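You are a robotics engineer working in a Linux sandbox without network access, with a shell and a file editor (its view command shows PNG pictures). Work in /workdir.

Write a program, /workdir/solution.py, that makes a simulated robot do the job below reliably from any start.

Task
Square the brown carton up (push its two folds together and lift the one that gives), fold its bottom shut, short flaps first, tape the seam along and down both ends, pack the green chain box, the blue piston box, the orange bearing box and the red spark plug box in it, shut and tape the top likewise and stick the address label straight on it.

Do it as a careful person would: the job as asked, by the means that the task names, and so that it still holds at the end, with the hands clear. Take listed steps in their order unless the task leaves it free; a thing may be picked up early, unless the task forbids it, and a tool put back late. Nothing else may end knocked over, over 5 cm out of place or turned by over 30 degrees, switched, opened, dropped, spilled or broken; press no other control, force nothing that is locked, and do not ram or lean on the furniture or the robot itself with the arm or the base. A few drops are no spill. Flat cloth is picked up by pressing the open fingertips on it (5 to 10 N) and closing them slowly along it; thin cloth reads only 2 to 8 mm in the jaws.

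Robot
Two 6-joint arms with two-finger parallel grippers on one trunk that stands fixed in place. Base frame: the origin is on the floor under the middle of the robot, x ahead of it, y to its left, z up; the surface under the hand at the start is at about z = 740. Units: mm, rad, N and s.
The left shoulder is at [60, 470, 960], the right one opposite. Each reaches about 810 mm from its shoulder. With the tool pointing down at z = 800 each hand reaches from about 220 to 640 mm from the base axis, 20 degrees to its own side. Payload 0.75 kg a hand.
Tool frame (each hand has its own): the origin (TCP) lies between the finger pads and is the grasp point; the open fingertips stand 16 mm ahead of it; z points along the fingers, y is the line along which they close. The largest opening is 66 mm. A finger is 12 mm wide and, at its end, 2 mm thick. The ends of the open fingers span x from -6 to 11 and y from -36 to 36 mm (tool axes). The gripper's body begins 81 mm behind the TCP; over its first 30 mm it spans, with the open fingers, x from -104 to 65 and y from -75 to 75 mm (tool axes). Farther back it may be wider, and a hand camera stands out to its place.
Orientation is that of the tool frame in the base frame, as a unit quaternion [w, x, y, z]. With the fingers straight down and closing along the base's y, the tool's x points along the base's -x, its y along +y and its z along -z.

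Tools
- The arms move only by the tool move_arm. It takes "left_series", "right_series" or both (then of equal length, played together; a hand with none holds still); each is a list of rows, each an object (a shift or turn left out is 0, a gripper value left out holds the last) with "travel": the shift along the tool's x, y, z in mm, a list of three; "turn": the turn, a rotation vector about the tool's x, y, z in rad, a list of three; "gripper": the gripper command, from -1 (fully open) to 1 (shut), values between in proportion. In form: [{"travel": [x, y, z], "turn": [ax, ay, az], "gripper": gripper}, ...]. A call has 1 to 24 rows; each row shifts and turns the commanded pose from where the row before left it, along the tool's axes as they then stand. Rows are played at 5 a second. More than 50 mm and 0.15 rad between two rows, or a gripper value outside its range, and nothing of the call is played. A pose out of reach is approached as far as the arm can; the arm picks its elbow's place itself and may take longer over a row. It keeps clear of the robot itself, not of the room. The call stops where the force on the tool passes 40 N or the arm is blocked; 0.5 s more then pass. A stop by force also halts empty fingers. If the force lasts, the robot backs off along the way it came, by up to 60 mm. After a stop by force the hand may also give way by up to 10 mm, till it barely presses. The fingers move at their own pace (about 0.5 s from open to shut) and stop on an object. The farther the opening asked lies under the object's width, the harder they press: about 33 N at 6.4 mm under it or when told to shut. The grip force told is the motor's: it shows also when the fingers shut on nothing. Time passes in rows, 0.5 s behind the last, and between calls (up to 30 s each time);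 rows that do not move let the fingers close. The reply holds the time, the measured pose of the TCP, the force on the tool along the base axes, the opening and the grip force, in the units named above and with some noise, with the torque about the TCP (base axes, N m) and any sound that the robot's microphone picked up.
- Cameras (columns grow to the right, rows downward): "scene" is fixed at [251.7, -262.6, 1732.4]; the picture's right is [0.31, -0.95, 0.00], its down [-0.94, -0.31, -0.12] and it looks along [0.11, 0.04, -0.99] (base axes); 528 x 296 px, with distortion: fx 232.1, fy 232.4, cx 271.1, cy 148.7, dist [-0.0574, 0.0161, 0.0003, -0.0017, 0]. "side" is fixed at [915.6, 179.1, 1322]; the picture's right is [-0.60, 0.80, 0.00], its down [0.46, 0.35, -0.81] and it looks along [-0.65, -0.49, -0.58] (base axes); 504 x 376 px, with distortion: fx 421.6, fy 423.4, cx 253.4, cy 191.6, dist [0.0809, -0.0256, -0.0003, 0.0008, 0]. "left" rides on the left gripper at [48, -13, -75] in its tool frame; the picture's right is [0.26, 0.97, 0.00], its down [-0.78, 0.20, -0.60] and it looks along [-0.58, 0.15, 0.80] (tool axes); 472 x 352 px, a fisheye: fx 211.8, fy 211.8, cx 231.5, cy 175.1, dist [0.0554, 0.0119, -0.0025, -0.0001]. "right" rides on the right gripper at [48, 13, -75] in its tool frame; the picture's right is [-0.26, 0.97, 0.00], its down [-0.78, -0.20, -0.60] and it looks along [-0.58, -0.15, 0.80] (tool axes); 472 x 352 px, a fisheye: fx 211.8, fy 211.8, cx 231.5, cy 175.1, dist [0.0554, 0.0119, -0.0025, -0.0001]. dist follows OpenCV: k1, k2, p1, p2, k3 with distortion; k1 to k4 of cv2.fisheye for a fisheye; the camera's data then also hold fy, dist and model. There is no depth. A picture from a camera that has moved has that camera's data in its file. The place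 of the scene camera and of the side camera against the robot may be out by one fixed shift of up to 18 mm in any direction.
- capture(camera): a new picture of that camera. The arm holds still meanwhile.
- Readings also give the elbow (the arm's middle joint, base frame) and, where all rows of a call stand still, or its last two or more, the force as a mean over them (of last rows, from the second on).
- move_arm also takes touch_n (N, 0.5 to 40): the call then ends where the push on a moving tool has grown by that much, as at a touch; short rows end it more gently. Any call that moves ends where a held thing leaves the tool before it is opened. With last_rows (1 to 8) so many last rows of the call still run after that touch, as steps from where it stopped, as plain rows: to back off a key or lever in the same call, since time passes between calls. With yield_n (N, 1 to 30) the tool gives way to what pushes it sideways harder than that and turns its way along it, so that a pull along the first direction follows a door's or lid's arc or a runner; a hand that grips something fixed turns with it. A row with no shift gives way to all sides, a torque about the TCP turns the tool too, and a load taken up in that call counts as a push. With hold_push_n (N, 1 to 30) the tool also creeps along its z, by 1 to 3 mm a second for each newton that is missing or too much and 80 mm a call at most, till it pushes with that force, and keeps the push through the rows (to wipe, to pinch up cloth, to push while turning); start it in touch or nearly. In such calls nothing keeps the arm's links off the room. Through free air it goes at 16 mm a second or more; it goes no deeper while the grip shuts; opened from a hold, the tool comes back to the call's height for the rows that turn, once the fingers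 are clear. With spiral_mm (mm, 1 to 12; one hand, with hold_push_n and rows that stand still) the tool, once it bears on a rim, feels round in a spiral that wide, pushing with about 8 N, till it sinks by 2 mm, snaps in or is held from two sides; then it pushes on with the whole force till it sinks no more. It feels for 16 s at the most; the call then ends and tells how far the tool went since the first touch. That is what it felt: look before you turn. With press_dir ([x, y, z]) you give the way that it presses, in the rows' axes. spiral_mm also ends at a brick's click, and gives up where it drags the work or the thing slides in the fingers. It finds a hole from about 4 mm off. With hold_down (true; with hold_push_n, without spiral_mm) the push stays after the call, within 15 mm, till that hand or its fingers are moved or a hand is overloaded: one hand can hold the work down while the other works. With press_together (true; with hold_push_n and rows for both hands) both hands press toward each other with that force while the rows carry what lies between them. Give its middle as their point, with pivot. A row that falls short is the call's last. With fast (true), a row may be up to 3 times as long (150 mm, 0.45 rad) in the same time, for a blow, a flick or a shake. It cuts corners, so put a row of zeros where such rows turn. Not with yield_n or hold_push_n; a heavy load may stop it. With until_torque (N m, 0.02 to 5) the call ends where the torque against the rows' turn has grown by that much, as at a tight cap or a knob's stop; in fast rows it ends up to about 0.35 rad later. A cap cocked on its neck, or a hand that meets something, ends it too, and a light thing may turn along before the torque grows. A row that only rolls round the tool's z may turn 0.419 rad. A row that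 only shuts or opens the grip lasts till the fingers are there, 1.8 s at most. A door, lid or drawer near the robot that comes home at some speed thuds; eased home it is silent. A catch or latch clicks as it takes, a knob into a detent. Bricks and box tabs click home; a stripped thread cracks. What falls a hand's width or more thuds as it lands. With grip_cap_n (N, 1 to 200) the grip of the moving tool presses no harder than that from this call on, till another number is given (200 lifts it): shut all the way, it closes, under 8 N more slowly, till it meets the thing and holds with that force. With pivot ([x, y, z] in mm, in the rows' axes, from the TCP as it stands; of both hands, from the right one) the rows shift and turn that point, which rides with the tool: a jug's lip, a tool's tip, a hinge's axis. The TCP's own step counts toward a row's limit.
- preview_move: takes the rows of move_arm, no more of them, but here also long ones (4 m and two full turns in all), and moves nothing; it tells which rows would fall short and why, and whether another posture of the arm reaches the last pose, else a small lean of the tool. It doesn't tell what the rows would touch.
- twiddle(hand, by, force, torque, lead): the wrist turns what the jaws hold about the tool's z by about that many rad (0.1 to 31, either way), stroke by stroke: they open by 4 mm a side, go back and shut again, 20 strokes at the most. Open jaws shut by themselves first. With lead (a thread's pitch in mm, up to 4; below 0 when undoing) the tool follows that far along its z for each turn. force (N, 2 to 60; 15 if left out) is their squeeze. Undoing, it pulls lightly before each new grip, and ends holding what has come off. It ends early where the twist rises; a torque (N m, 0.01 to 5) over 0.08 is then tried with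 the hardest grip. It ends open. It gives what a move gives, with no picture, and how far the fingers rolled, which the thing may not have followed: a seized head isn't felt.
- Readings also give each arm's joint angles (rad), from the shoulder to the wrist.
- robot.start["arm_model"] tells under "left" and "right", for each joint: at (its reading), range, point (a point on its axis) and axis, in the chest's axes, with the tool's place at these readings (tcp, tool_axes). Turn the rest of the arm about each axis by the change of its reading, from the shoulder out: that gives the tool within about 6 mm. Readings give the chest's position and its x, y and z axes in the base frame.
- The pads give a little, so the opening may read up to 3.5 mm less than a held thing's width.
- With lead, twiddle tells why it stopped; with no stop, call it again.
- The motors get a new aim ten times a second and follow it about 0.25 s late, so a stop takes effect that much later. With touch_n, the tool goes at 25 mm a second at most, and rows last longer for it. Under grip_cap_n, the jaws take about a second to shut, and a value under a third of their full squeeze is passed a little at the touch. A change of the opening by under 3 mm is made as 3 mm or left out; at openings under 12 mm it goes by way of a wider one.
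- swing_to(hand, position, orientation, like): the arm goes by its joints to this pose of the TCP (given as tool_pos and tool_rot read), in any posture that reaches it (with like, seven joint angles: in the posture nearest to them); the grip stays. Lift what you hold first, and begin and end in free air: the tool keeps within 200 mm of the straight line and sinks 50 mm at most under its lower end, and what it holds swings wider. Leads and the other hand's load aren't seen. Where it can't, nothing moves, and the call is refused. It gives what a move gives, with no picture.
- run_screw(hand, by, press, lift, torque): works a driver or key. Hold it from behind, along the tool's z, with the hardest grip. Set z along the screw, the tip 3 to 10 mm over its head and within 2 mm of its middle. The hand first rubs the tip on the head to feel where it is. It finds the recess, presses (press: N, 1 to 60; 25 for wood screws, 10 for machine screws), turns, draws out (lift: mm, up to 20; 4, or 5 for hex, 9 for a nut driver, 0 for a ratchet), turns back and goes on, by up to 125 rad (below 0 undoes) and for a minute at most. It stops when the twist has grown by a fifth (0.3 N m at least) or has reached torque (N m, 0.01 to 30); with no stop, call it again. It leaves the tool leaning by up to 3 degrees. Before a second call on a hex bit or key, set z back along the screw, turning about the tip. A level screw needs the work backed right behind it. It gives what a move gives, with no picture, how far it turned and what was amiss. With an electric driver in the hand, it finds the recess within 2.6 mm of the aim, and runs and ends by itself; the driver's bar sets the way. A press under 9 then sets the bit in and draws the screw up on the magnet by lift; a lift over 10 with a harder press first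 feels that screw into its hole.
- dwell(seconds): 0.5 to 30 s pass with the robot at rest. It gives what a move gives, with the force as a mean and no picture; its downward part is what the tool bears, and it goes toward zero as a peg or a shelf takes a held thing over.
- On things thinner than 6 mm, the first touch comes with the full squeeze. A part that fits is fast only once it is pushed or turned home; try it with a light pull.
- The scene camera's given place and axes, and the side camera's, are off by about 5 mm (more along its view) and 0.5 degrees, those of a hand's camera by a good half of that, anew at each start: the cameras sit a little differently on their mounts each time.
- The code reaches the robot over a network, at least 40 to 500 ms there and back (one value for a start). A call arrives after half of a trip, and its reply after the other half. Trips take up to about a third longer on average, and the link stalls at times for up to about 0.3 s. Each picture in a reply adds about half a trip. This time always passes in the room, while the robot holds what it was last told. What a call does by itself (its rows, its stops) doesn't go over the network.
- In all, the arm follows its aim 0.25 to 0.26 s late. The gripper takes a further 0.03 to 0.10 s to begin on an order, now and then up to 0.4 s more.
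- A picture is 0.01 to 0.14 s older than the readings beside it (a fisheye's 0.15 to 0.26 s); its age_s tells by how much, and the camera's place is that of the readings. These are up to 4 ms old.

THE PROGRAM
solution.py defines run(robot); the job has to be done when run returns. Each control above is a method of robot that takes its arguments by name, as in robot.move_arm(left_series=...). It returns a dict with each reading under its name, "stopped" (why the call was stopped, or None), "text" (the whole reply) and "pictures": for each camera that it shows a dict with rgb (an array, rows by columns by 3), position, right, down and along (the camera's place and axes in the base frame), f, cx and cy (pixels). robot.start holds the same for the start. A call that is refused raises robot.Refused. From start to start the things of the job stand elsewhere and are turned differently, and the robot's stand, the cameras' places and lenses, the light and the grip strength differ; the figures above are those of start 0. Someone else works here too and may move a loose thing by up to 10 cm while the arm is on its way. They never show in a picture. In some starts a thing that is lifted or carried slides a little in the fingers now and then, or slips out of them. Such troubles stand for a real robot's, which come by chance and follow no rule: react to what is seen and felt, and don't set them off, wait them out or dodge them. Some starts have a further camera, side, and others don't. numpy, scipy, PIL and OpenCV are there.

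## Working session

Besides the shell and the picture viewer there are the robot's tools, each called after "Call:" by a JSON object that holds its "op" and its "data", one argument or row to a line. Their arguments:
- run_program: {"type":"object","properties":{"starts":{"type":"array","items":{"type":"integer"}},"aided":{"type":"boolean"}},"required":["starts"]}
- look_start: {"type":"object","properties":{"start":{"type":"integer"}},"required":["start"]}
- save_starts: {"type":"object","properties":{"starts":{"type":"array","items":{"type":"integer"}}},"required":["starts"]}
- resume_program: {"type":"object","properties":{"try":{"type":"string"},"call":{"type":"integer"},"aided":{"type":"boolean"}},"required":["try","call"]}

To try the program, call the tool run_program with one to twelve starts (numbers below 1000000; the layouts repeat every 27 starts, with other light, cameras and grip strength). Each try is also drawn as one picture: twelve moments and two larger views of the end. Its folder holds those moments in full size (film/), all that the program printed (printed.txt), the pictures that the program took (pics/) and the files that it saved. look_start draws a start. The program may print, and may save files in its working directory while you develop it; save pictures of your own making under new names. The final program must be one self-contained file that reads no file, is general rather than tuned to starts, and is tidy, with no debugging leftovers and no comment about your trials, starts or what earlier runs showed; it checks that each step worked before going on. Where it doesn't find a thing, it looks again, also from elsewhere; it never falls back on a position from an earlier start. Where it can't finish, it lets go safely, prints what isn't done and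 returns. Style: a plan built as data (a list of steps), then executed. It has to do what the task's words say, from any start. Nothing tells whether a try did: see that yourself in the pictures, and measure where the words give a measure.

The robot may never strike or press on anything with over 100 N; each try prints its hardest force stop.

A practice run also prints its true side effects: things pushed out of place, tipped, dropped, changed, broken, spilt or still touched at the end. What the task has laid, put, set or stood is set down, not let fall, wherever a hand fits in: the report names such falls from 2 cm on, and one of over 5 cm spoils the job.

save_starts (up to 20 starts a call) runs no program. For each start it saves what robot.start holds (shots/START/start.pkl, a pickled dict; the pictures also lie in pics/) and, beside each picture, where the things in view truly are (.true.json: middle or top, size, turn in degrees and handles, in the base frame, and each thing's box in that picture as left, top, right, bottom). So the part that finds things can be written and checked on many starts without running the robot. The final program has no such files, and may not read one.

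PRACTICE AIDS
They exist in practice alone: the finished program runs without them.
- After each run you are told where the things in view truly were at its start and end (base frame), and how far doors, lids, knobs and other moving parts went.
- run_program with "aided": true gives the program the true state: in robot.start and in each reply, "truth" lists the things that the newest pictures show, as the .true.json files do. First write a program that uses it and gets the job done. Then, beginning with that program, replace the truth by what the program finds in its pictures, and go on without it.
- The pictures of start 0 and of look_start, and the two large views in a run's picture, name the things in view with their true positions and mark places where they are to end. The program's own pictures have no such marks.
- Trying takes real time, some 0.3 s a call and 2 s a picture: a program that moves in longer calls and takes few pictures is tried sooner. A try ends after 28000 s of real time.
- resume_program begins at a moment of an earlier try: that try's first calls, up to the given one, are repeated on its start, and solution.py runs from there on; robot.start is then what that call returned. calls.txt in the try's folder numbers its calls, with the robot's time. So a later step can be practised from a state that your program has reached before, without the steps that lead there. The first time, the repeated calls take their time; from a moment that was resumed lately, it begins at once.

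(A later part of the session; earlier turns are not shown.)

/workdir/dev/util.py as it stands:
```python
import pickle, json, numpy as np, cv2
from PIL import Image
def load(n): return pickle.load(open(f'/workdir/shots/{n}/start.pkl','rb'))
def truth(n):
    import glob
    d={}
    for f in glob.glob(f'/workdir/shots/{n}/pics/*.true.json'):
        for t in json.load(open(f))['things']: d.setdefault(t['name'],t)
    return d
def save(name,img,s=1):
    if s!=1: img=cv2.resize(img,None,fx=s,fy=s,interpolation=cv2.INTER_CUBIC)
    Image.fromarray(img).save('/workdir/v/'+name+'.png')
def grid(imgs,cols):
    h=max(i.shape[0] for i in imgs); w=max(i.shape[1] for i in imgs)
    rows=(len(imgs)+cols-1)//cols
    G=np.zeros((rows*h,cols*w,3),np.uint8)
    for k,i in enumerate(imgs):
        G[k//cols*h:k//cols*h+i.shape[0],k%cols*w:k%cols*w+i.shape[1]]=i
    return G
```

View /workdir/v/a.png

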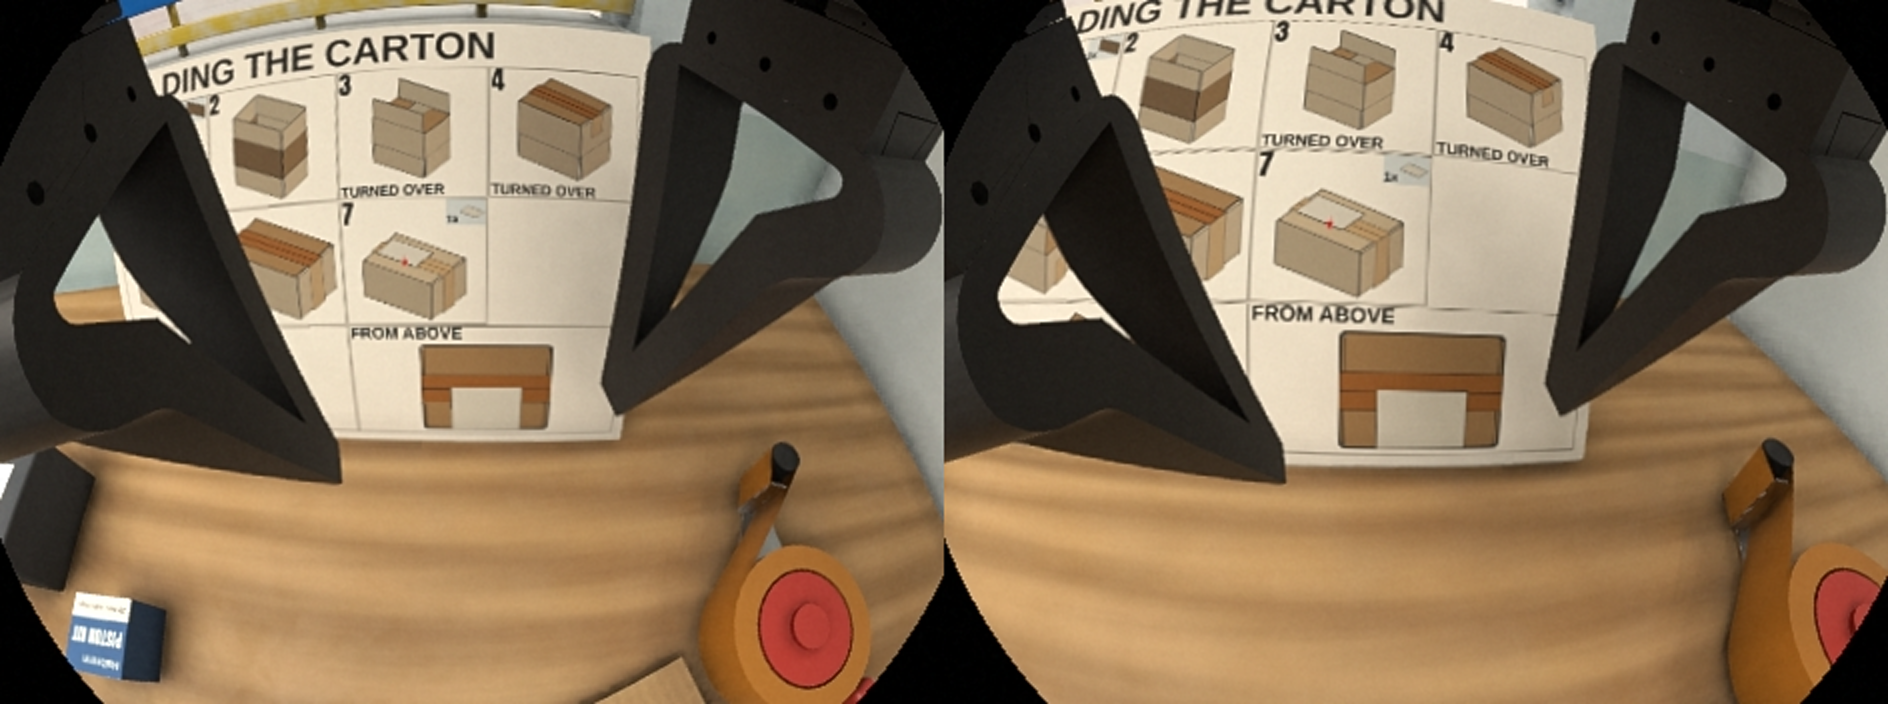

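View /workdir/v/b.png

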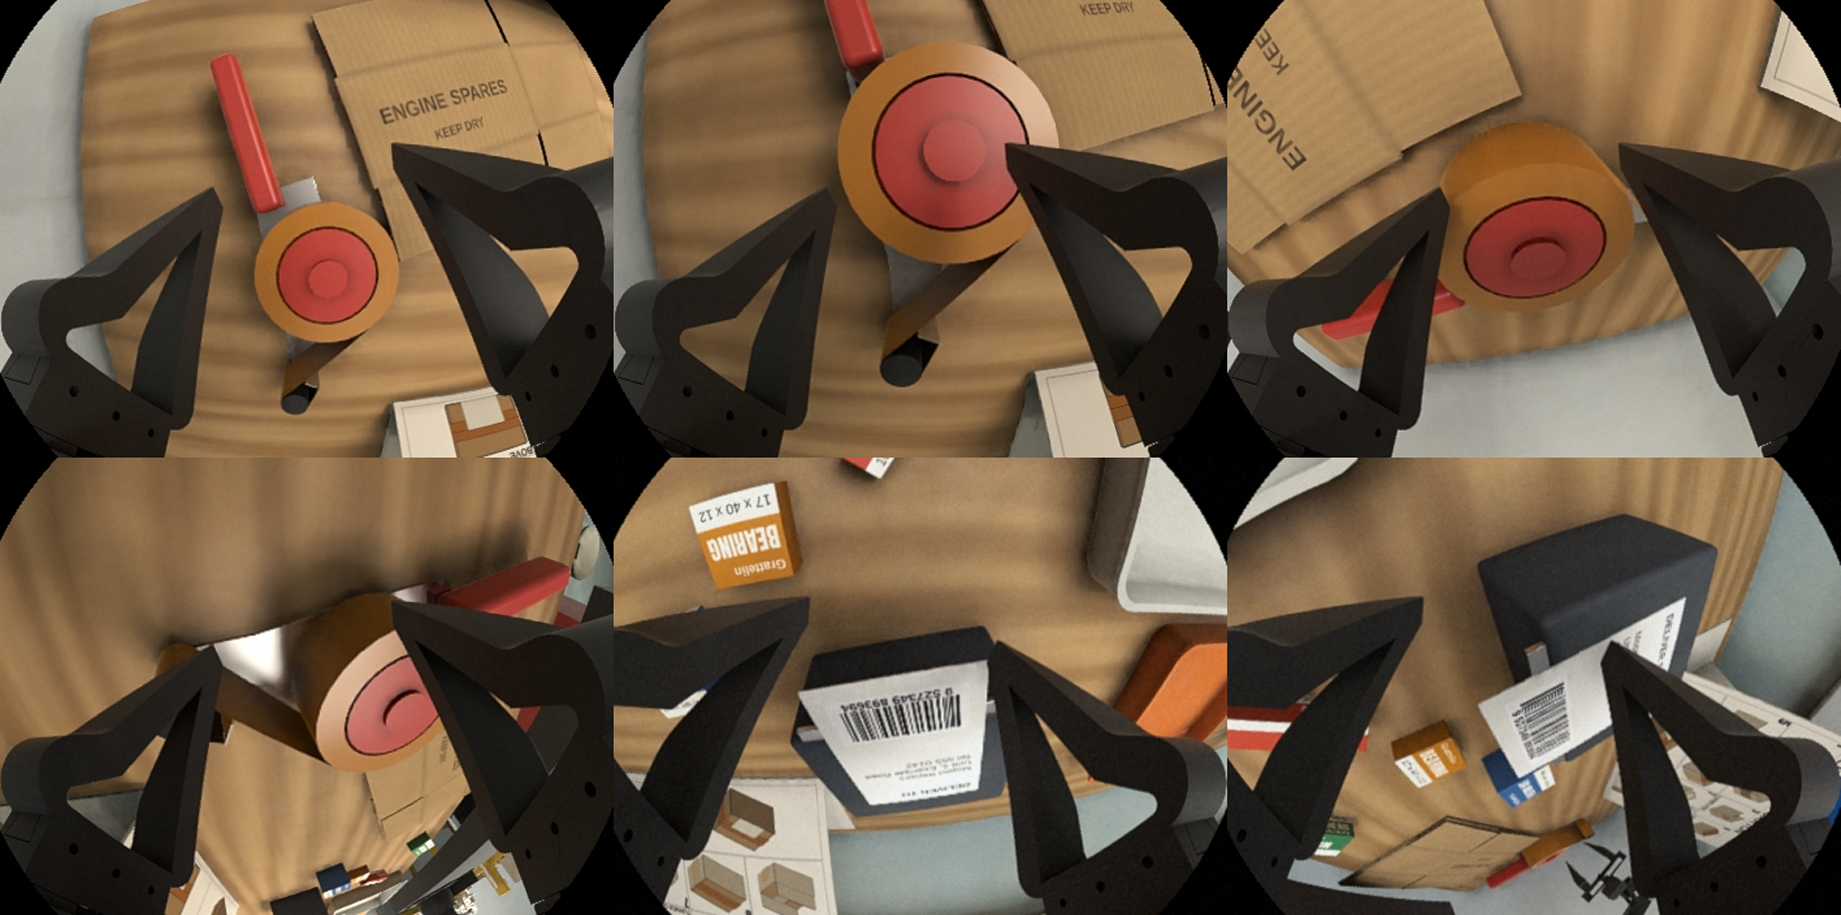

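```bash
cd /workdir/dev; cat > lib.py <<'EOF'
import numpy as np, cv2, pickle, os
from scipy.spatial.transform import Rotation as Rot
X,Y,Z=np.eye(3)
SIDE={'right':1,'left':-1}
def unit(v):
    v=np.asarray(v,float); return v/np.linalg.norm(v)
def rot(axis,a): return Rot.from_rotvec(unit(axis)*a).as_matrix()
def rv(R): return Rot.from_matrix(R).as_rotvec()
def quat(R):
    x,y,z,w=Rot.from_matrix(R).as_quat(); return [float(w),float(x),float(y),float(z)]
def unquat(q): return Rot.from_quat([q[1],q[2],q[3],q[0]]).as_matrix()
def pose(p,R=np.eye(3)):
    T=np.eye(4); T[:3,:3]=R; T[:3,3]=p; return T
def inv(T): return pose(-T[:3,:3].T@T[:3,3],T[:3,:3].T)
def frame(z,x=None,y=None):
    z=unit(z)
    if x is None: x=np.cross(y,z)
    x=np.asarray(x,float); x=unit(x-z*(x@z))
    return np.column_stack([x,np.cross(z,x),z])
def shift(T,d):
    T=T.copy(); T[:3,3]+=d; return T
def between(A,B,t): return pose(A[:3,3]*(1-t)+B[:3,3]*t, A[:3,:3]@Rot.from_rotvec(rv(A[:3,:3].T@B[:3,:3])*t).as_matrix())
def rx(a): c,s=np.cos(a),np.sin(a); return np.array([[1,0,0],[0,c,-s],[0,s,c]])
def ry(a): c,s=np.cos(a),np.sin(a); return np.array([[c,0,s],[0,1,0],[-s,0,c]])
def rz(a): c,s=np.cos(a),np.sin(a); return np.array([[c,-s,0],[s,c,0],[0,0,1]])
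LO=np.array([-3.054,-1.815,0.035,-3.054,-1.8326,-3.054]); HI=np.array([3.054,1.2217,3.1067,3.054,2.199,3.054])
FLANGE=np.array([[0,0,1.],[0,1,0],[-1,0,0]])
def chain(hand,q):
    s=SIDE[hand]; S=np.array([60,-470*s,960.])
    R1=rz(s*q[0]); R2=R1@ry(q[1]); E=S+R2@[60,0,300.]
    R3=R2@ry(q[2]-np.pi/2); W=E+R3@[300.,0,0]
    R4=R3@rx(s*q[3]); R5=R4@ry(q[4]); R6=R5@rx(s*q[5])
    T=pose(W+R6@[200.,0,0],R6@FLANGE)
    axes=[s*Z,R1[:,1],R1[:,1],s*R3[:,0],R4[:,1],s*R5[:,0]]
    return T,[S,S,E,W,W,W],axes
def fk(hand,q): return chain(hand,q)[0]
def jac(hand,q):
    T,pts,axes=chain(hand,q)
    return np.array([np.r_[np.cross(a,T[:3,3]-p),a] for p,a in zip(pts,axes)]).T
def ik(hand,T):
    s=SIDE[hand]; w=T[:3,3]-200*T[:3,2]-[60,-470*s,960.]
    a=np.arctan2(w[1],w[0]); r=np.hypot(w[0],w[1]); d=np.linalg.norm(w); L=np.hypot(60,300)
    if d>=L+300: return []
    up=np.arctan2(w[2],r)+np.arccos(np.clip((L*L+d*d-9e4)/(2*L*d),-1,1))
    fo=np.arctan2(w[2],r)-np.arccos(np.clip((9e4+d*d-L*L)/(600*d),-1,1))
    q2=np.arctan2(300,60)-up; q3=np.pi/2-q2-fo
    M=(rz(a)@ry(-fo)).T@T[:3,:3]@FLANGE.T
    out=[]
    for sg in (1,-1):
        b=sg*np.arccos(np.clip(M[0,0],-1,1))
        q=np.array([s*a,q2,q3,s*np.arctan2(sg*M[1,0],-sg*M[2,0]),b,s*np.arctan2(sg*M[0,1],sg*M[0,2])])
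        if np.all(q>=LO) and np.all(q<=HI): out.append(q)
    return out
def camT(hand):
    s=SIDE[hand]
    C=np.column_stack([[-0.2588*s,0.9659,0],[-0.7755,-0.2078*s,-0.5962],[-0.5759,-0.1543*s,0.8028]])
    return pose([48,13*s,-75.],Rot.from_matrix(C).as_matrix())
def lookpose(hand,campos,target,up):
    a=unit(np.array(target,float)-campos); d=-np.array(up,float); d=unit(d-a*(d@a))
    return pose(campos,np.column_stack([np.cross(d,a),d,a]))@inv(camT(hand))
class Cam:
    def __init__(s,p,T=None):
        s.rgb=p.get('rgb'); s.fish=p.get('model')=='fisheye'
        s.T=pose(p['position'],Rot.from_matrix(np.column_stack([p['right'],p['down'],p['along']])).as_matrix()) if T is None else T
        s.f=np.array([p['f'],p.get('fy',p['f'])]); s.c=np.array([p['cx'],p['cy']]); s.k=np.array(p['dist'],float)
    def proj(s,P,T=None):
        T=s.T if T is None else T
        Q=(np.asarray(P,float)-T[:3,3])@T[:3,:3]; k=s.k
        if s.fish:
            r=np.hypot(Q[...,0],Q[...,1])+1e-9; t=np.arctan2(r,Q[...,2]); t2=t*t
            d=t*(1+t2*(k[0]+t2*(k[1]+t2*(k[2]+t2*k[3]))))/r
            return Q[...,:2]*d[...,None]*s.f+s.c
        x=Q[...,0]/Q[...,2]; y=Q[...,1]/Q[...,2]; r2=x*x+y*y; g=1+r2*(k[0]+r2*(k[1]+r2*k[4]))
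        return np.stack([x*g+2*k[2]*x*y+k[3]*(r2+2*x*x),y*g+k[2]*(r2+2*y*y)+2*k[3]*x*y],-1)*s.f+s.c
    def rays(s,uv):
        m=(np.asarray(uv,float)-s.c)/s.f; k=s.k
        if s.fish:
            d=np.hypot(m[...,0],m[...,1])+1e-9; t=d.copy()
            for _ in range(12):
                t2=t*t; t=d/(1+t2*(k[0]+t2*(k[1]+t2*(k[2]+t2*k[3]))))
            Q=np.concatenate([m*(np.sin(t)/d)[...,None],np.cos(t)[...,None]],-1)
        else:
            x,y=m[...,0],m[...,1]
            for _ in range(12):
                r2=x*x+y*y; g=1+r2*(k[0]+r2*(k[1]+r2*k[4]))
                x,y=(m[...,0]-2*k[2]*x*y-k[3]*(r2+2*x*x))/g,(m[...,1]-k[2]*(r2+2*y*y)-2*k[3]*x*y)/g
            Q=np.stack([x,y,np.ones_like(x)],-1); Q/=np.linalg.norm(Q,axis=-1,keepdims=True)
        return Q@s.T[:3,:3].T
    def at(s,uv,z):
        d=s.rays(uv); return s.T[:3,3]+d*((z-s.T[2,3])/d[...,2])[...,None]
    def ortho(s,x0,x1,y0,y1,z,res=1.):
        xs=np.arange(x1,x0,-res); ys=np.arange(y1,y0,-res)
        P=np.stack(np.broadcast_arrays(xs[:,None],ys[None,:],float(z)),-1)
        uv=s.proj(P).astype(np.float32)
        return cv2.remap(s.rgb,uv[...,0],uv[...,1],cv2.INTER_CUBIC)
class Bot:
    def __init__(s,robot):
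        s.robot=robot; s.T={}; s.q={}; s.F={}; s.M={}; s.w={}; s.gf={}; s.hist=[]; s.pics=[]; s.truth={}
        s.logf=open('log.txt','w')
        s.take(robot.start); s.cmd={h:s.T[h].copy() for h in SIDE}
    def log(s,*a):
        print(*[np.round(x,2) if isinstance(x,(np.ndarray,float)) else x for x in a],file=s.logf,flush=True)
    def take(s,r):
        s.r=r
        if 'left_tool_pos' in r:
            s.clock=r['clock']
            for h in SIDE:
                s.T[h]=pose(r[h+'_tool_pos'],unquat(r[h+'_tool_rot'])); s.q[h]=np.delete(np.array(r[h+'_joint angles']),2)
                s.F[h]=np.array(r.get(h+'_mean force',r[h+'_wrist_force'])); s.M[h]=np.array(r[h+'_ft_torque']); s.w[h]=r[h+'_grip_width']; s.gf[h]=r[h+'_finger_force']
        if r.get('truth'):
            t=r['truth']; t=t['things'] if isinstance(t,dict) else t
            s.truth.update({x['name']:x for x in t}); s.fresh={x['name']:x for x in t}
        return r
    def note(s,what,hands):
        r=s.r; extra=[l for l in r['text'].split('\n') if not any(k in l for k in ['_tool_','_wrist_force','_ft_torque','_grip_width','_finger_force','_joint angles','_elbow','chest ','clock','joints allow','_mean force'])]
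        s.log('%.1f'%s.clock,what,*extra)
        for h in hands:
            s.log('    ',h,s.T[h][:3,3],'err',s.T[h][:3,3]-s.cmd[h][:3,3],'rot',np.degrees(rv(s.T[h][:3,:3]@s.cmd[h][:3,:3].T)).round(1),'F',s.F[h],'w',s.w[h],s.gf[h])
            s.hist.append((h,what,s.cmd[h].copy(),s.T[h].copy(),s.q[h].copy(),s.F[h].copy(),s.M[h].copy(),r['stopped']))
    def swing(s,h,T,like=None):
        kw={} if like is None else dict(like=np.insert(like,2,0).tolist())
        s.take(s.robot.swing_to(hand=h,position=T[:3,3].tolist(),orientation=quat(T[:3,:3]),**kw))
        s.cmd[h]=T.copy(); s.note('swing',[h])
    def move(s,left=None,right=None,grip=None,step=40.,turn=0.14,hold=0,**kw):
        ways={h:(w if isinstance(w,list) else [w]) for h,w in (('left',left),('right',right)) if w is not None}
        grip=grip or {}
        for h in grip: ways.setdefault(h,[s.cmd[h]]*max([1]+[len(w) for w in ways.values()]))
        seq={h:[s.cmd[h]] for h in ways}
        for k in range(len(next(iter(ways.values())))):
            A={h:seq[h][-1] for h in ways}
            n=max(max(np.linalg.norm(ways[h][k][:3,3]-A[h][:3,3])/step,np.linalg.norm(rv(A[h][:3,:3].T@ways[h][k][:3,:3]))/turn) for h in ways)
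            n=max(1,int(np.ceil(n-1e-6)))
            for h in ways: seq[h]+=[between(A[h],ways[h][k],(i+1)/n) for i in range(n)]
        for h in ways: seq[h]+=[seq[h][-1]]*hold
        N=len(seq[h])-1
        for i in range(0,N,24):
            j=min(N,i+24); args={}
            for h in ways:
                rows=[]
                for k in range(i,j):
                    D=inv(seq[h][k])@seq[h][k+1]; row=dict(travel=D[:3,3].round(4).tolist(),turn=rv(D[:3,:3]).round(6).tolist())
                    if h in grip: row['gripper']=float(grip[h])
                    rows.append(row)
                args[h+'_series']=rows
            off={h:s.cmd[h]@inv(s.T[h]) for h in ways}
            r=s.take(s.robot.move_arm(**args,**kw))
            for h in ways: s.cmd[h]=seq[h][j]
            s.note('move',list(ways))
            if r['stopped']:
                s.log('STOPPED',r['stopped'])
                for h in ways: s.cmd[h]=off[h]@s.T[h]
                break
        return r
    def goto(s,n=2,**kw):
        s.move(**kw)
        for _ in range(n):
            s.move(**{h:pose(s.cmd[h][:3,3]+kw[h][:3,3]-s.T[h][:3,3],kw[h][:3,:3]@s.T[h][:3,:3].T@s.cmd[h][:3,:3]) for h in SIDE if h in kw})
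    def grip(s,h,g,**kw): return s.move(grip={h:g},hold=1,**kw)
    def cap(s,c,name=''):
        r=s.take(s.robot.capture(camera=c)); p=r['pictures'][c]
        s.pics.append(dict(cam=c,name=name,pic=p,T={h:s.T[h].copy() for h in SIDE},q=dict(s.q),w=dict(s.w),truth=getattr(s,'fresh',None),clock=s.clock))
        return Cam(p)
    def state(s):
        t=s.fresh
        s.log('  TRUTH',*['%s:%s'%(k[13:].replace(' flap','').replace(' ','_'),v['now']) for k,v in sorted(t.items()) if 'now' in v])
        for k in ('brown carton','brown carton inside','red tape gun','address label'):
            if k in t: s.log('     ',k,{a:b for a,b in t[k].items() if a not in ('name','box')})
    def dump(s): pickle.dump(dict(hist=s.hist,pics=s.pics),open('dump.pkl','wb'))
EOF
cat >> util.py <<'EOF'
import glob,sys
def last(): return sorted(glob.glob('/workdir/runs/*'))[-1]
def dump(run=None): return pickle.load(open((run or last())+'/dump.pkl','rb'))
def show(name='a',cols=3,s=1,sel=None,run=None,cam=None,crop=None):
    P=dump(run)['pics']; idx=[i for i in (range(len(P)) if sel is None else sel) if cam is None or P[i]['cam'] in cam]
    ims=[]
    for i in idx:
        im=P[i]['pic']['rgb'].copy()
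        if crop: im=im[crop[1]:crop[3],crop[0]:crop[2]].copy()
        if s!=1: im=cv2.resize(im,None,fx=s,fy=s,interpolation=cv2.INTER_CUBIC if s>1 else cv2.INTER_AREA)
        cv2.putText(im,'%d %s'%(i,P[i]['name']),(3,14),0,0.5,(255,255,0),1); ims.append(im)
    save(name,grid(ims,cols))
EOF
python3 -c "
from lib import *; from util import *
np.set_printoptions(suppress=True,precision=3)
for n in (0,6):
  s=load(n)
  for h in SIDE:
    q=np.delete(s[h+'_joint angles'],2); T=fk(h,q); print(T[:3,3]-s[h+'_tool_pos'],rv(T[:3,:3].T@unquat(s[h+'_tool_rot'])),ik(h,T)[0]-q)
    c=Cam(s['pictures'][h]); D=inv(pose(s[h+'_tool_pos'],unquat(s[h+'_tool_rot']))@camT(h))@c.T; print(D[:3,3],rv(D[:3,:3]))
"
cat > ../solution.py <<'EOF'
import sys; sys.path.insert(0,'/workdir/dev')
from lib import *
def run(robot):
    b=Bot(robot)
    b.log(robot.start['truth'] if False else type(robot.start['truth']))
    def look(h,c,t,up):
        T=lookpose(h,np.array(c,float),t,up)
        if not ik(h,T): b.log('no ik'); return
        b.swing(h,T); b.move(**{h:T},hold=1); b.cap(h)
    look('right',[560,-545,940],[570,-545,760],[-1,0,0])
    look('right',[555,-520,900],[565,-520,760],[-1,0,0])
    look('right',[540,-420,880],[560,-530,770],[0,1,0])
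    # gripper views
    b.swing('right',pose([380,-150,900],frame(-Z,x=-X)))
    b.swing('left',lookpose('left',np.array([380,200,1000.]),[380,-150,980],[0,0,-1])); b.cap('left'); b.cap('side')
    b.swing('right',pose([380,-150,900],frame(-Z,x=-Y))); b.cap('left'); b.cap('side')
    b.grip('right',1); b.cap('left'); b.cap('right')
    b.dump()
EOF
```

```text
[ 0.672  0.295 -0.416] [-0.     0.001  0.002] [-0.  0. -0.  0.  0.  0.]
[-1.245 -0.75   0.675] [-0.001  0.002 -0.002]
[-0.076  0.176 -0.783] [ 0.001 -0.003  0.001] [ 0. -0.  0. -0. -0.  0.]
[ 0.119 -0.85   0.094] [ 0.001 -0.002  0.002]
[-0.025  0.418 -0.448] [ 0.    -0.001  0.001] [ 0. -0. -0. -0.  0. -0.]
[-0.985 -0.701  0.621] [-0.001  0.003 -0.002]
[0.438 0.016 0.211] [ 0.001 -0.    -0.003] [ 0. -0.  0.  0.  0.  0.]
[ 0.254 -0.766  0.323] [-0.001 -0.001  0.003]
```

Call:
{"op": "run_program", "data": {
  "starts": [0],
  "aided": true
}}

```text
start 0: the program ran to its end; ended at 13 s after 13 calls; force stops 0; side effects: none; picture: runs/004_start0/film.png
truly, at the start (base frame, mm): brown carton middle [280.0, -274.0, 742.0], turned -72.0 degrees; green chain box middle [245.0, -29.0, 751.0], turned -61.0 degrees; brown carton inside top [237.0, -288.0, 813.0], turned -72.0 degrees; blue piston box middle [466.0, -80.0, 761.0], turned 96.0 degrees; orange bearing box middle [401.0, -2.0, 750.0], turned -92.0 degrees; red spark plug box middle [345.0, 84.0, 752.0], turned 143.0 degrees; address label middle [507.0, 70.0, 815.0], turned -85.0 degrees; brown carton left top flap middle [349.0, -220.0, 748.0], turned to 0.0 degrees (shut 90.0, open 0.0); brown carton left wall middle [270.0, -246.0, 748.0], turned to 2.0 degrees (shut 90.0, open 0.0); brown carton back top flap middle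 [405.0, -381.0, 751.0], turned to 0.0 degrees (shut 90.0, open 0.0); brown carton right top flap middle [410.0, -411.0, 744.0], turned to -0.0 degrees (shut 90.0, open 0.0); brown carton back wall middle [323.0, -408.0, 751.0], turned to 178.0 degrees (shut 90.0, open 0.0); label feeder middle [533.0, 72.0, 777.0], turned -85.0 degrees; brown carton front top flap middle [362.0, -248.0, 742.0], turned to 0.0 degrees (shut 90.0, open 0.0); red tape gun middle [434.0, -552.0, 769.0], turned 16.0 degrees; brown carton left bottom flap middle [192.0, -271.0, 748.0], turned to 0.0 degrees (shut 90.0, open 0.0)
truly, at the end (base frame, mm): brown carton middle [280.0, -274.0, 742.0], turned -72.0 degrees; green chain box middle [245.0, -29.0, 751.0], turned -61.0 degrees; brown carton inside top [237.0, -288.0, 813.0], turned -72.0 degrees; blue piston box middle [466.0, -80.0, 761.0], turned 96.0 degrees; orange bearing box middle [401.0, -2.0, 750.0], turned -92.0 degrees; red spark plug box middle [345.0, 84.0, 752.0], turned 143.0 degrees; address label middle [507.0, 70.0, 815.0], turned -85.0 degrees; brown carton left top flap middle [349.0, -220.0, 748.0], turned to 0.0 degrees (shut 90.0, open 0.0); brown carton front top flap middle [362.0, -248.0, 742.0], turned to 0.0 degrees (shut 90.0, open 0.0); brown carton left wall middle [270.0, -246.0, 748.0], turned to 2.0 degrees (shut 90.0, open 0.0); label feeder middle [533.0, 72.0, 777.0], turned -85.0 degrees; brown carton left bottom flap middle [192.0, -271.0, 748.0], turned to 0.0 degrees (shut 90.0, open 0.0); brown carton back top flap middle [405.0, -381.0, 751.0], turned to 0.0 degrees (shut 90.0, open 0.0); brown carton back wall middle [323.0, -408.0, 751.0], turned to 178.0 degrees (shut 90.0, open 0.0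); brown carton right top flap middle [410.0, -411.0, 744.0], turned to -0.0 degrees (shut 90.0, open 0.0); white linen tray middle [335.0, 360.0, 760.0], turned -90.0 degrees
truly, parts that move: brown carton left top flap turns from 90 (shut) to 0 (open) degrees: 0 at the start, 0 to 0 on the way, 0 at the end; brown carton left wall turns from 90 (shut) to 0 (open) degrees: 2 at the start, 2 to 2 on the way, 2 at the end; brown carton back top flap turns from 90 (shut) to 0 (open) degrees: 0 at the start, 0 to 0 on the way, 0 at the end; brown carton right top flap turns from 90 (shut) to 0 (open) degrees: -0 at the start, -0 to -0 on the way, -0 at the end; brown carton back wall turns from 90 (shut) to 0 (open) degrees: 178 at the start, 178 to 178 on the way, 178 at the end; brown carton front top flap turns from 90 (shut) to 0 (open) degrees: 0 at the start, 0 to 0 on the way, 0 at the end; brown carton left bottom flap turns from 90 (shut) to 0 (open) degrees: 0 at the start, 0 to 0 on the way, 0 at the end; brown carton back bottom flap turns from 90 (shut) to 0 (open) degrees: 0 at the start, 0 to 0 on the way, 0 at the end
```

```bash
cd /workdir/dev; cat $(ls -d ../runs/* | tail -1)/log.txt; python3 -c "
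from util import *
show(s=1.25)"
```

```text
<class 'list'>
no ik
no ik
1.8 swing
     right [ 549.5 -477.8  809.9] err [-2.43  1.81 -3.75] rot [-0.1  1.   0.4] F [1.7 0.4 3.6] w 66.0 0.1
2.9 move
     right [ 549.3 -477.9  809. ] err [-2.63  1.71 -4.65] rot [-0.1  1.   0.4] F [ 0.67 -0.17  3.83] w 66.0 0.0
4.7 swing
     right [ 375.1 -155.4  881.6] err [ -4.9  -5.4 -18.4] rot [-1.9  1.7 -0.5] F [-1.2 -0.6 -6.1] w 66.0 0.1
7.8 swing
     left [378.7 109.8 976.2] err [ -1.43  -0.76 -13.89] rot [ 1.2  1.5 -0.1] F [10.1 -6.2 -1. ] w 66.0 0.1
10.2 swing
     right [ 376.5 -153.1  884.6] err [ -3.5  -3.1 -15.4] rot [-1.5  1.5 -0.3] F [ 4.1  4.8 -3.3] w 66.0 0.1
12.1 move
     right [ 376.7 -152.9  884.8] err [ -3.3  -2.9 -15.2] rot [-1.4  1.4 -0.2] F [ 4.74  4.98 -2.88] w 0.0 23.4
```

View /workdir/v/a.png

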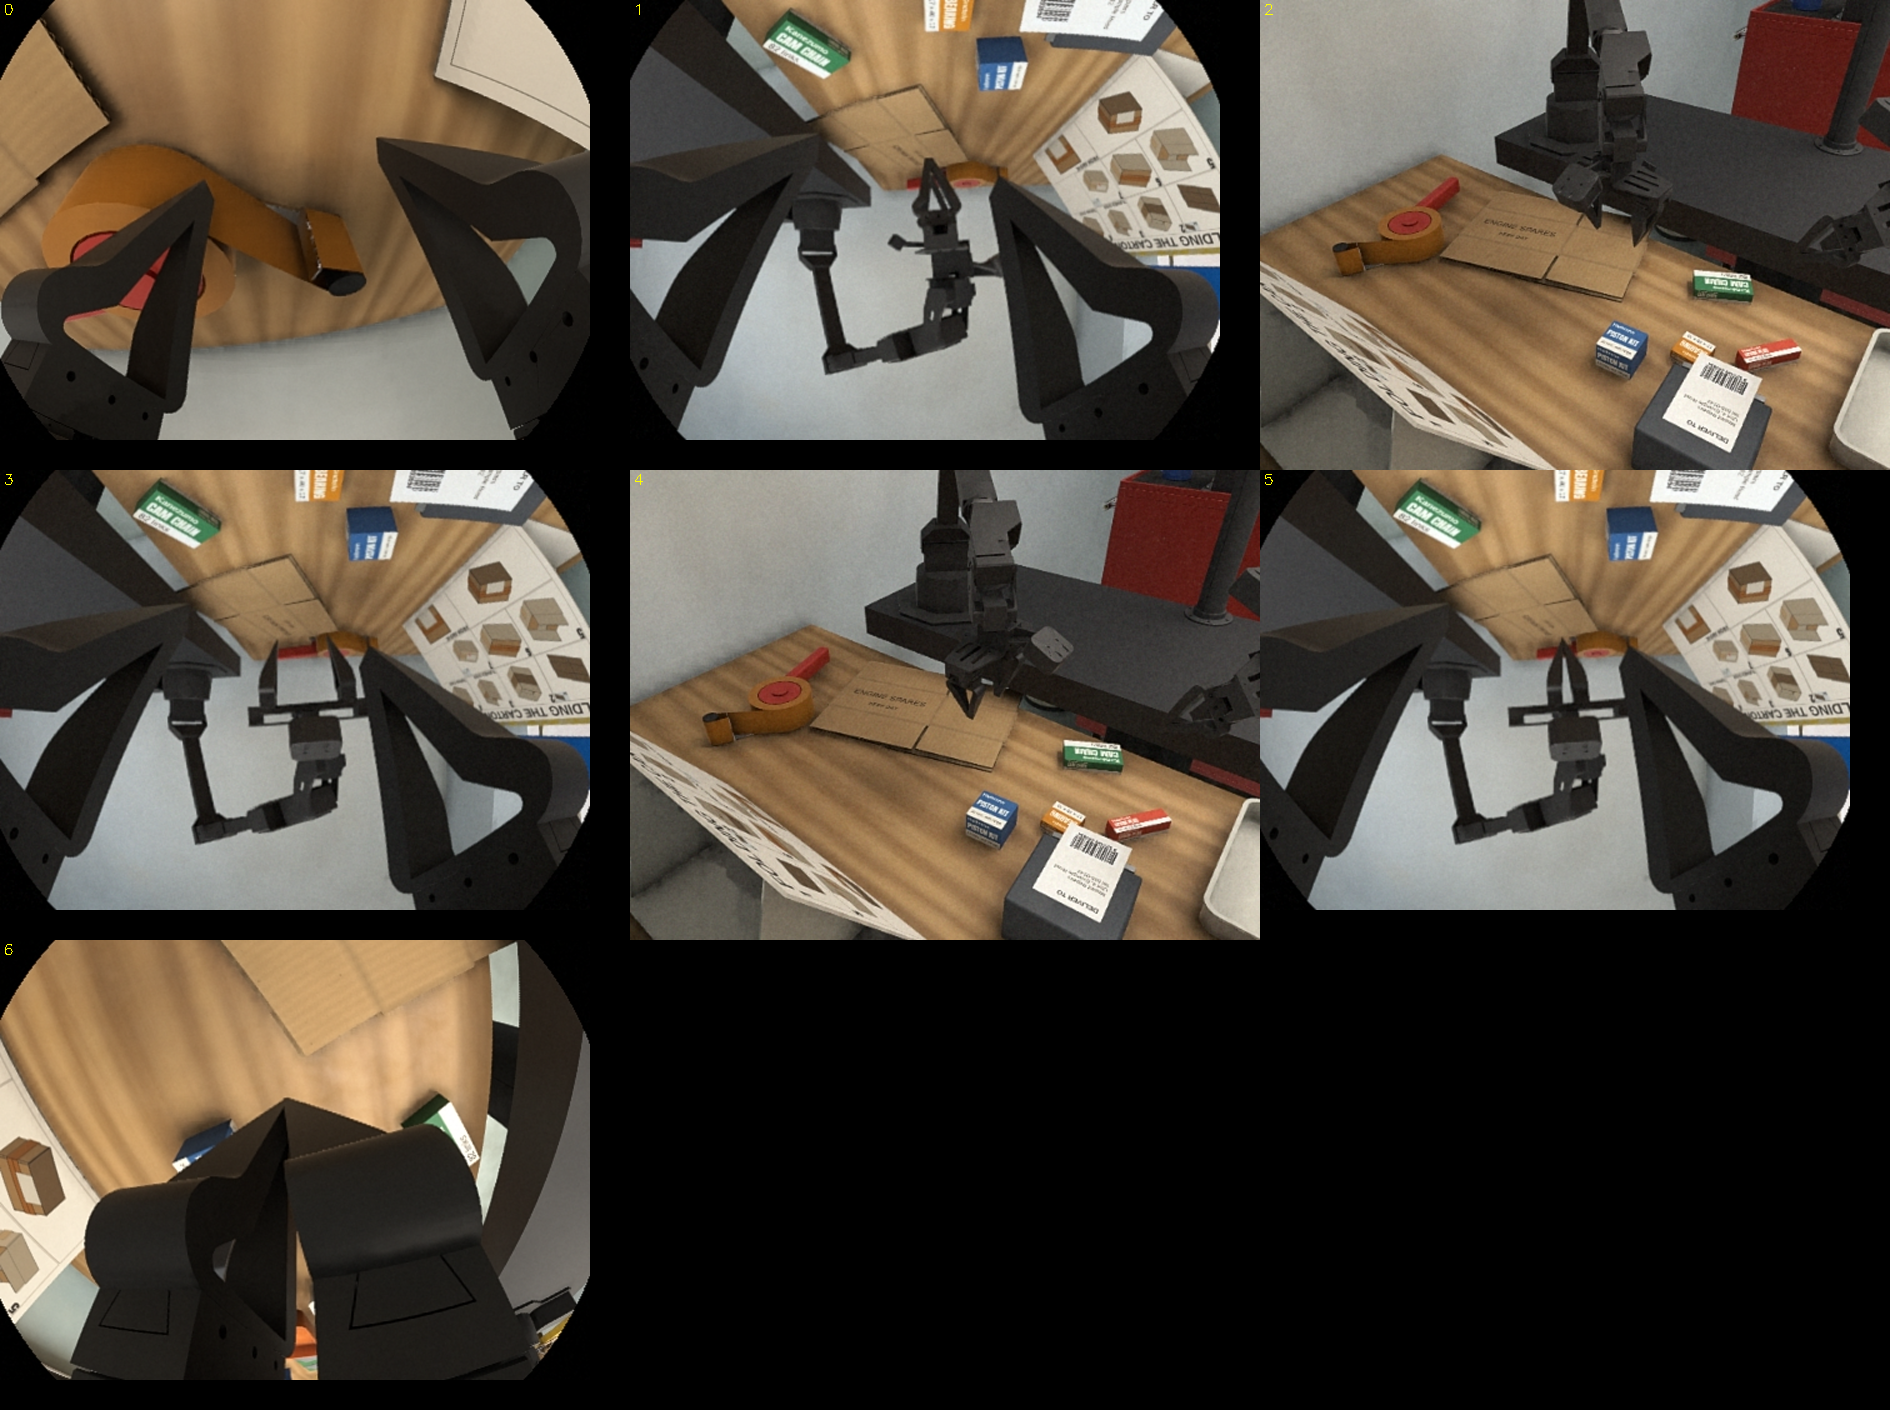

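```bash
cd /workdir/dev; python3 -c "
from util import *; from lib import *
P=dump()['pics']
a=P[0]['pic']['rgb'][140:260,200:320]
def pic(n):
    d=json.load(open('../runs/003_start0/pics/%s.json'%n)); d['rgb']=np.array(Image.open('../runs/003_start0/pics/%s.png'%n).convert('RGB')); return d
b=pic('013_right')['rgb'][200:320,170:290]; c=pic('010_right')['rgb'][230:350,170:290]; d=pic('008_right')['rgb'][200:320,365:485]
g=lambda i:(255*(i/255.)**0.6).astype(np.uint8)
save('a',g(grid([a,b,c,cv2.rotate(d,cv2.ROTATE_180)],4)),3.5)
o=[Cam(pic(n)).ortho(270,640,-660,-440,z,0.5) for n,z in (('010_right',795),('010_right',742),('013_right',795))]
save('b',g(grid(o,3)))
"
```

```text
(no output)
```

View /workdir/v/a.png

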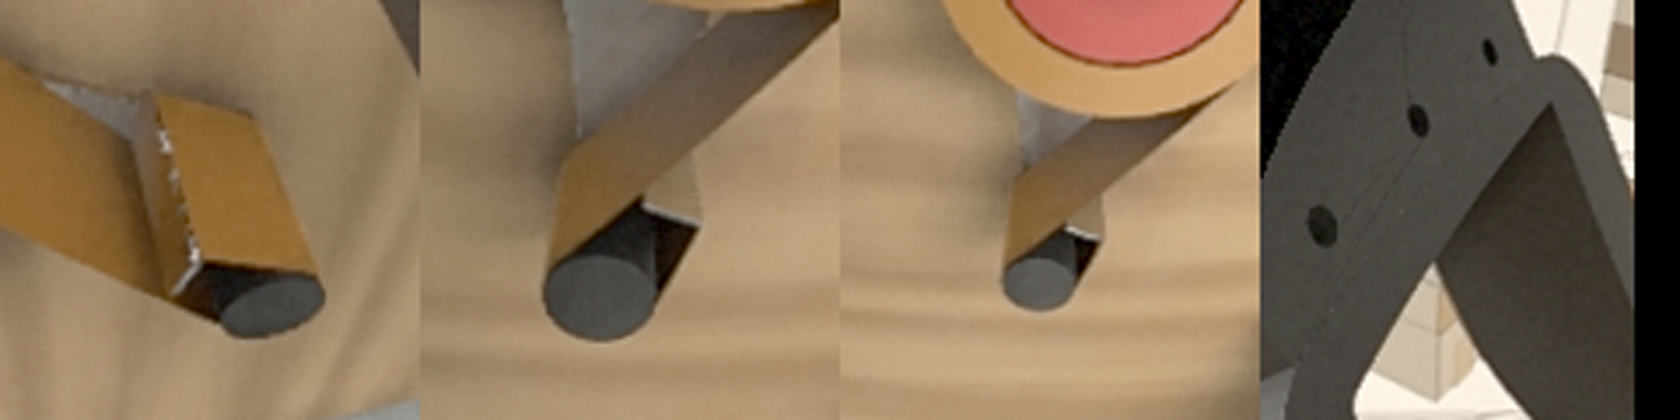

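View /workdir/v/b.png

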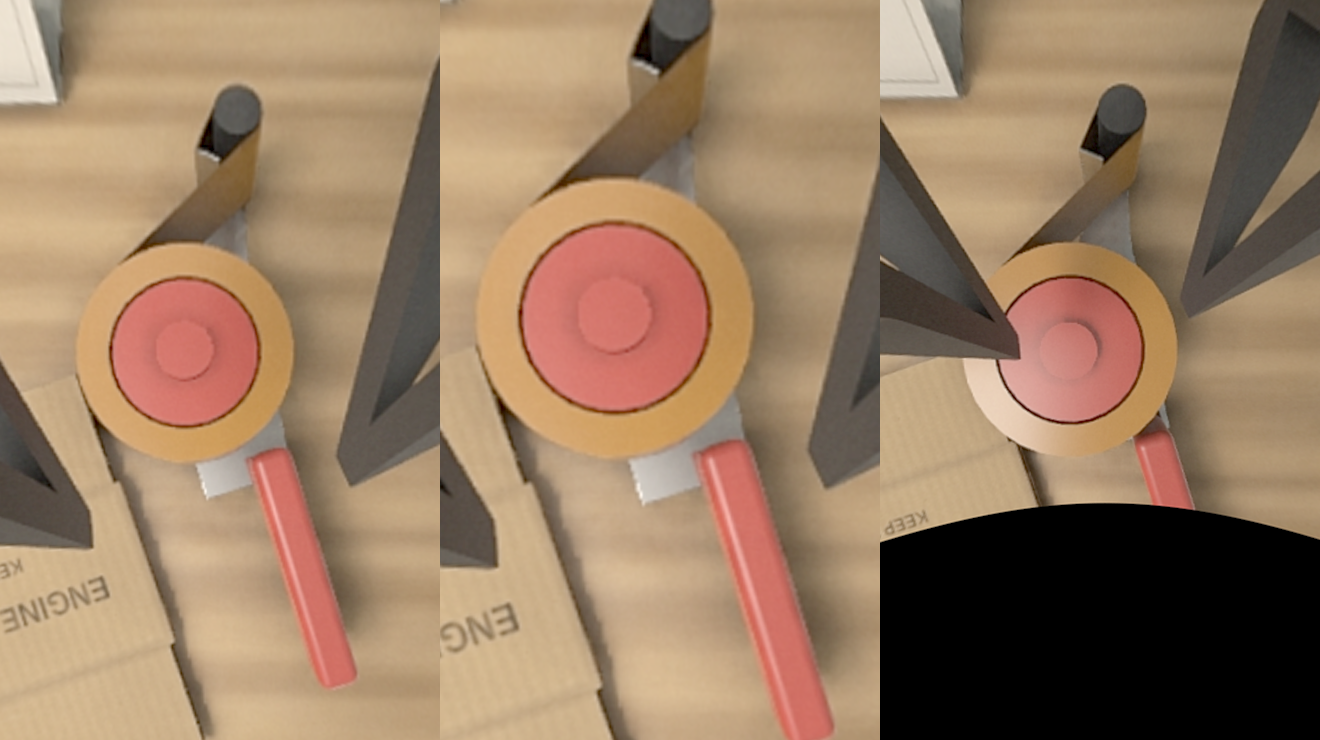

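```bash
cd /workdir/dev; python3 -c "
from util import *; from lib import *
ims=[]
for n in [0,1,2,3,4,7,9,10,13,16,20,22]:
    s=load(n); o=Cam(s['pictures']['scene']).ortho(50,850,-750,550,740,2.6)
    for x in range(200,800,200): cv2.line(o,(0,int((850-x)/2.6)),(500,int((850-x)/2.6)),(0,255,255),1)
    for y in range(-600,600,200): cv2.line(o,(int((550-y)/2.6),0),(int((550-y)/2.6),400),(255,0,255) if y==0 else (0,255,255),1)
    cv2.putText(o,str(n),(3,16),0,0.6,(255,255,0),2); ims.append(o)
save('a',grid(ims,3))
"
```

```text
(no output)
```

View /workdir/v/a.png

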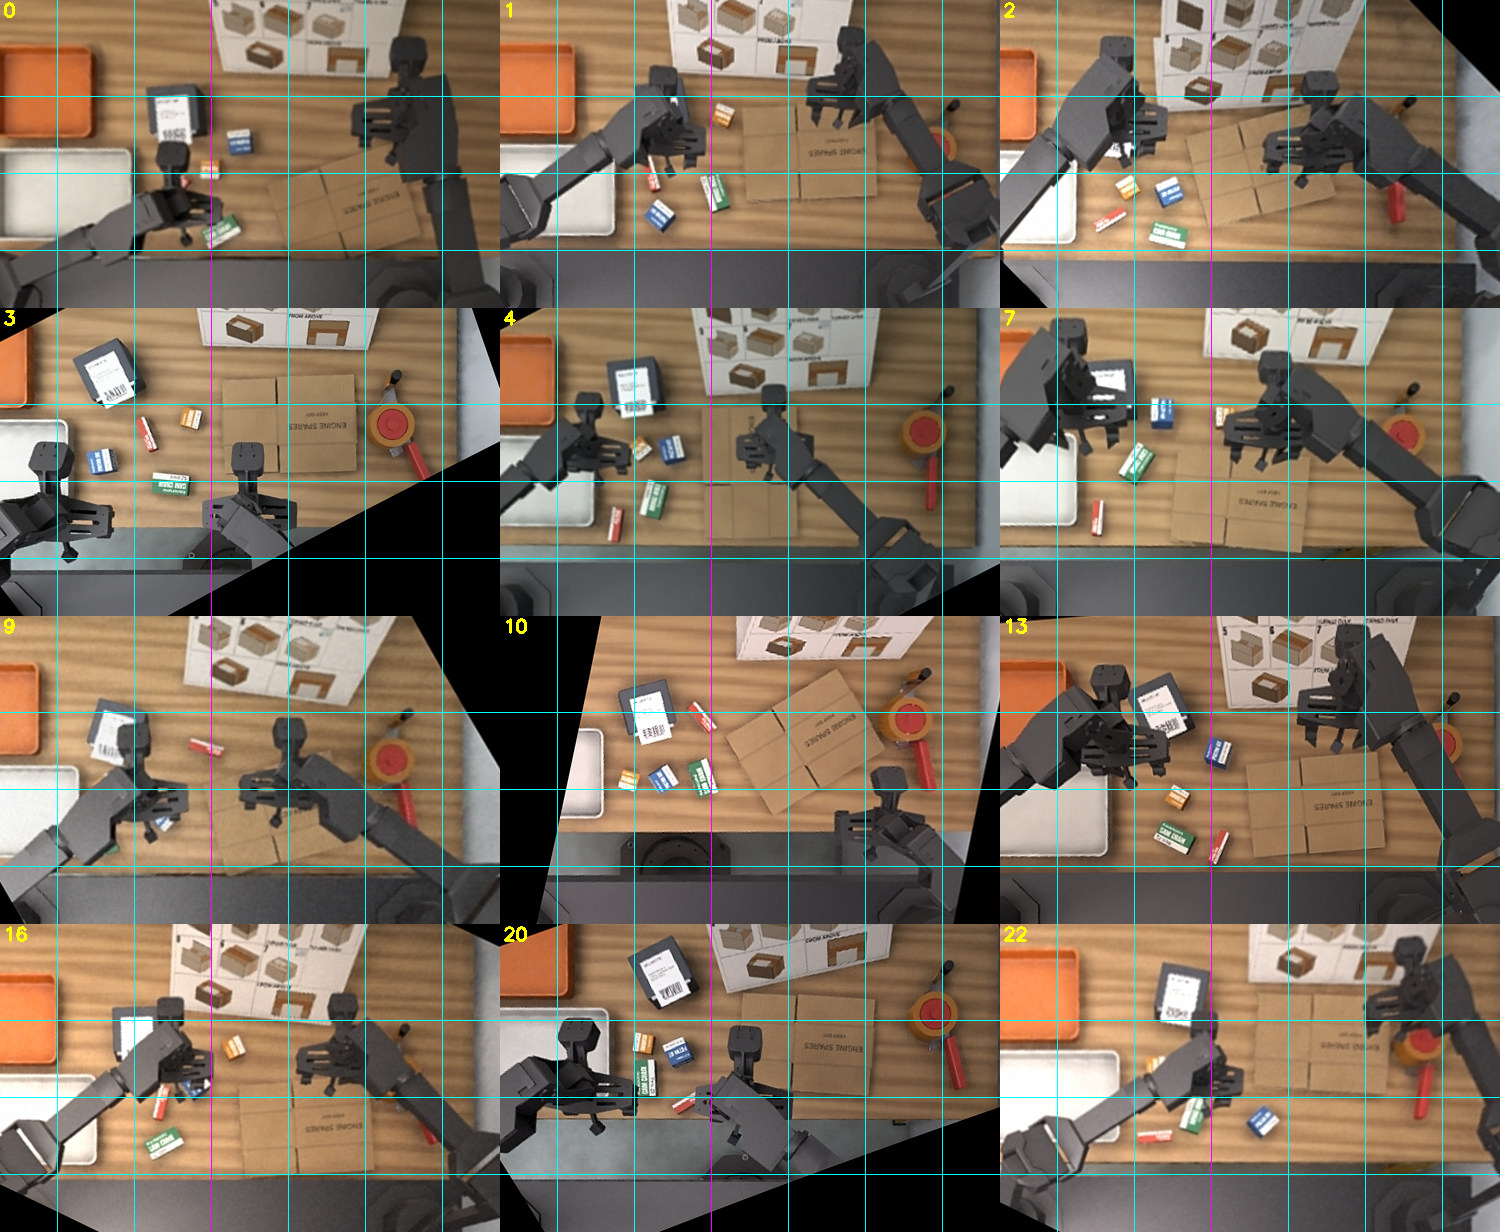

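```bash
cd /workdir; cat > solution.py <<'EOF'
import sys; sys.path.insert(0,'/workdir/dev')
from lib import *
D=np.radians
def tip(p,z,x=None,y=None):
    R=frame(z,x,y); return pose(np.array(p,float)-16*R[:,2],R)
def run(robot):
    b=Bot(robot)
    try: go(b)
    finally: b.dump()
def go(b):
    c=b.truth['brown carton']; yaw=D(c['yaw']); u=np.array([np.cos(yaw),np.sin(yaw),0]); v=np.cross(Z,u); o=np.array(c['centre']); o[2]=740
    t=D(45)
    L=lambda a,h:tip(o+u*a+Z*h,u*np.sin(t)-Z*np.cos(t),x=-Z)
    R=lambda a,h:tip(o+u*a+Z*h,-u*np.sin(t)-Z*np.cos(t),x=-Z)
    b.swing('left',L(-115,120)); b.swing('right',R(255,120))
    b.goto(left=L(-115,20),right=R(255,20))
    b.cap('side'); b.cap('left'); b.cap('right')
    for h in SIDE:
        b.move(**{h:shift(b.cmd[h],[0,0,-50])},step=5,touch_n=5)
        b.move(**{h:b.cmd[h]},hold=2)
    b.cap('left'); b.cap('right')
    b.move(left=shift(b.cmd['left'],u*12),right=shift(b.cmd['right'],-u*12),step=5)
    b.cap('side'); b.state()
    for k in range(4):
        b.move(right=shift(b.cmd['right'],-u*6),step=3)
        b.cap('side'); b.state()
EOF
```

```text
(no output)
```

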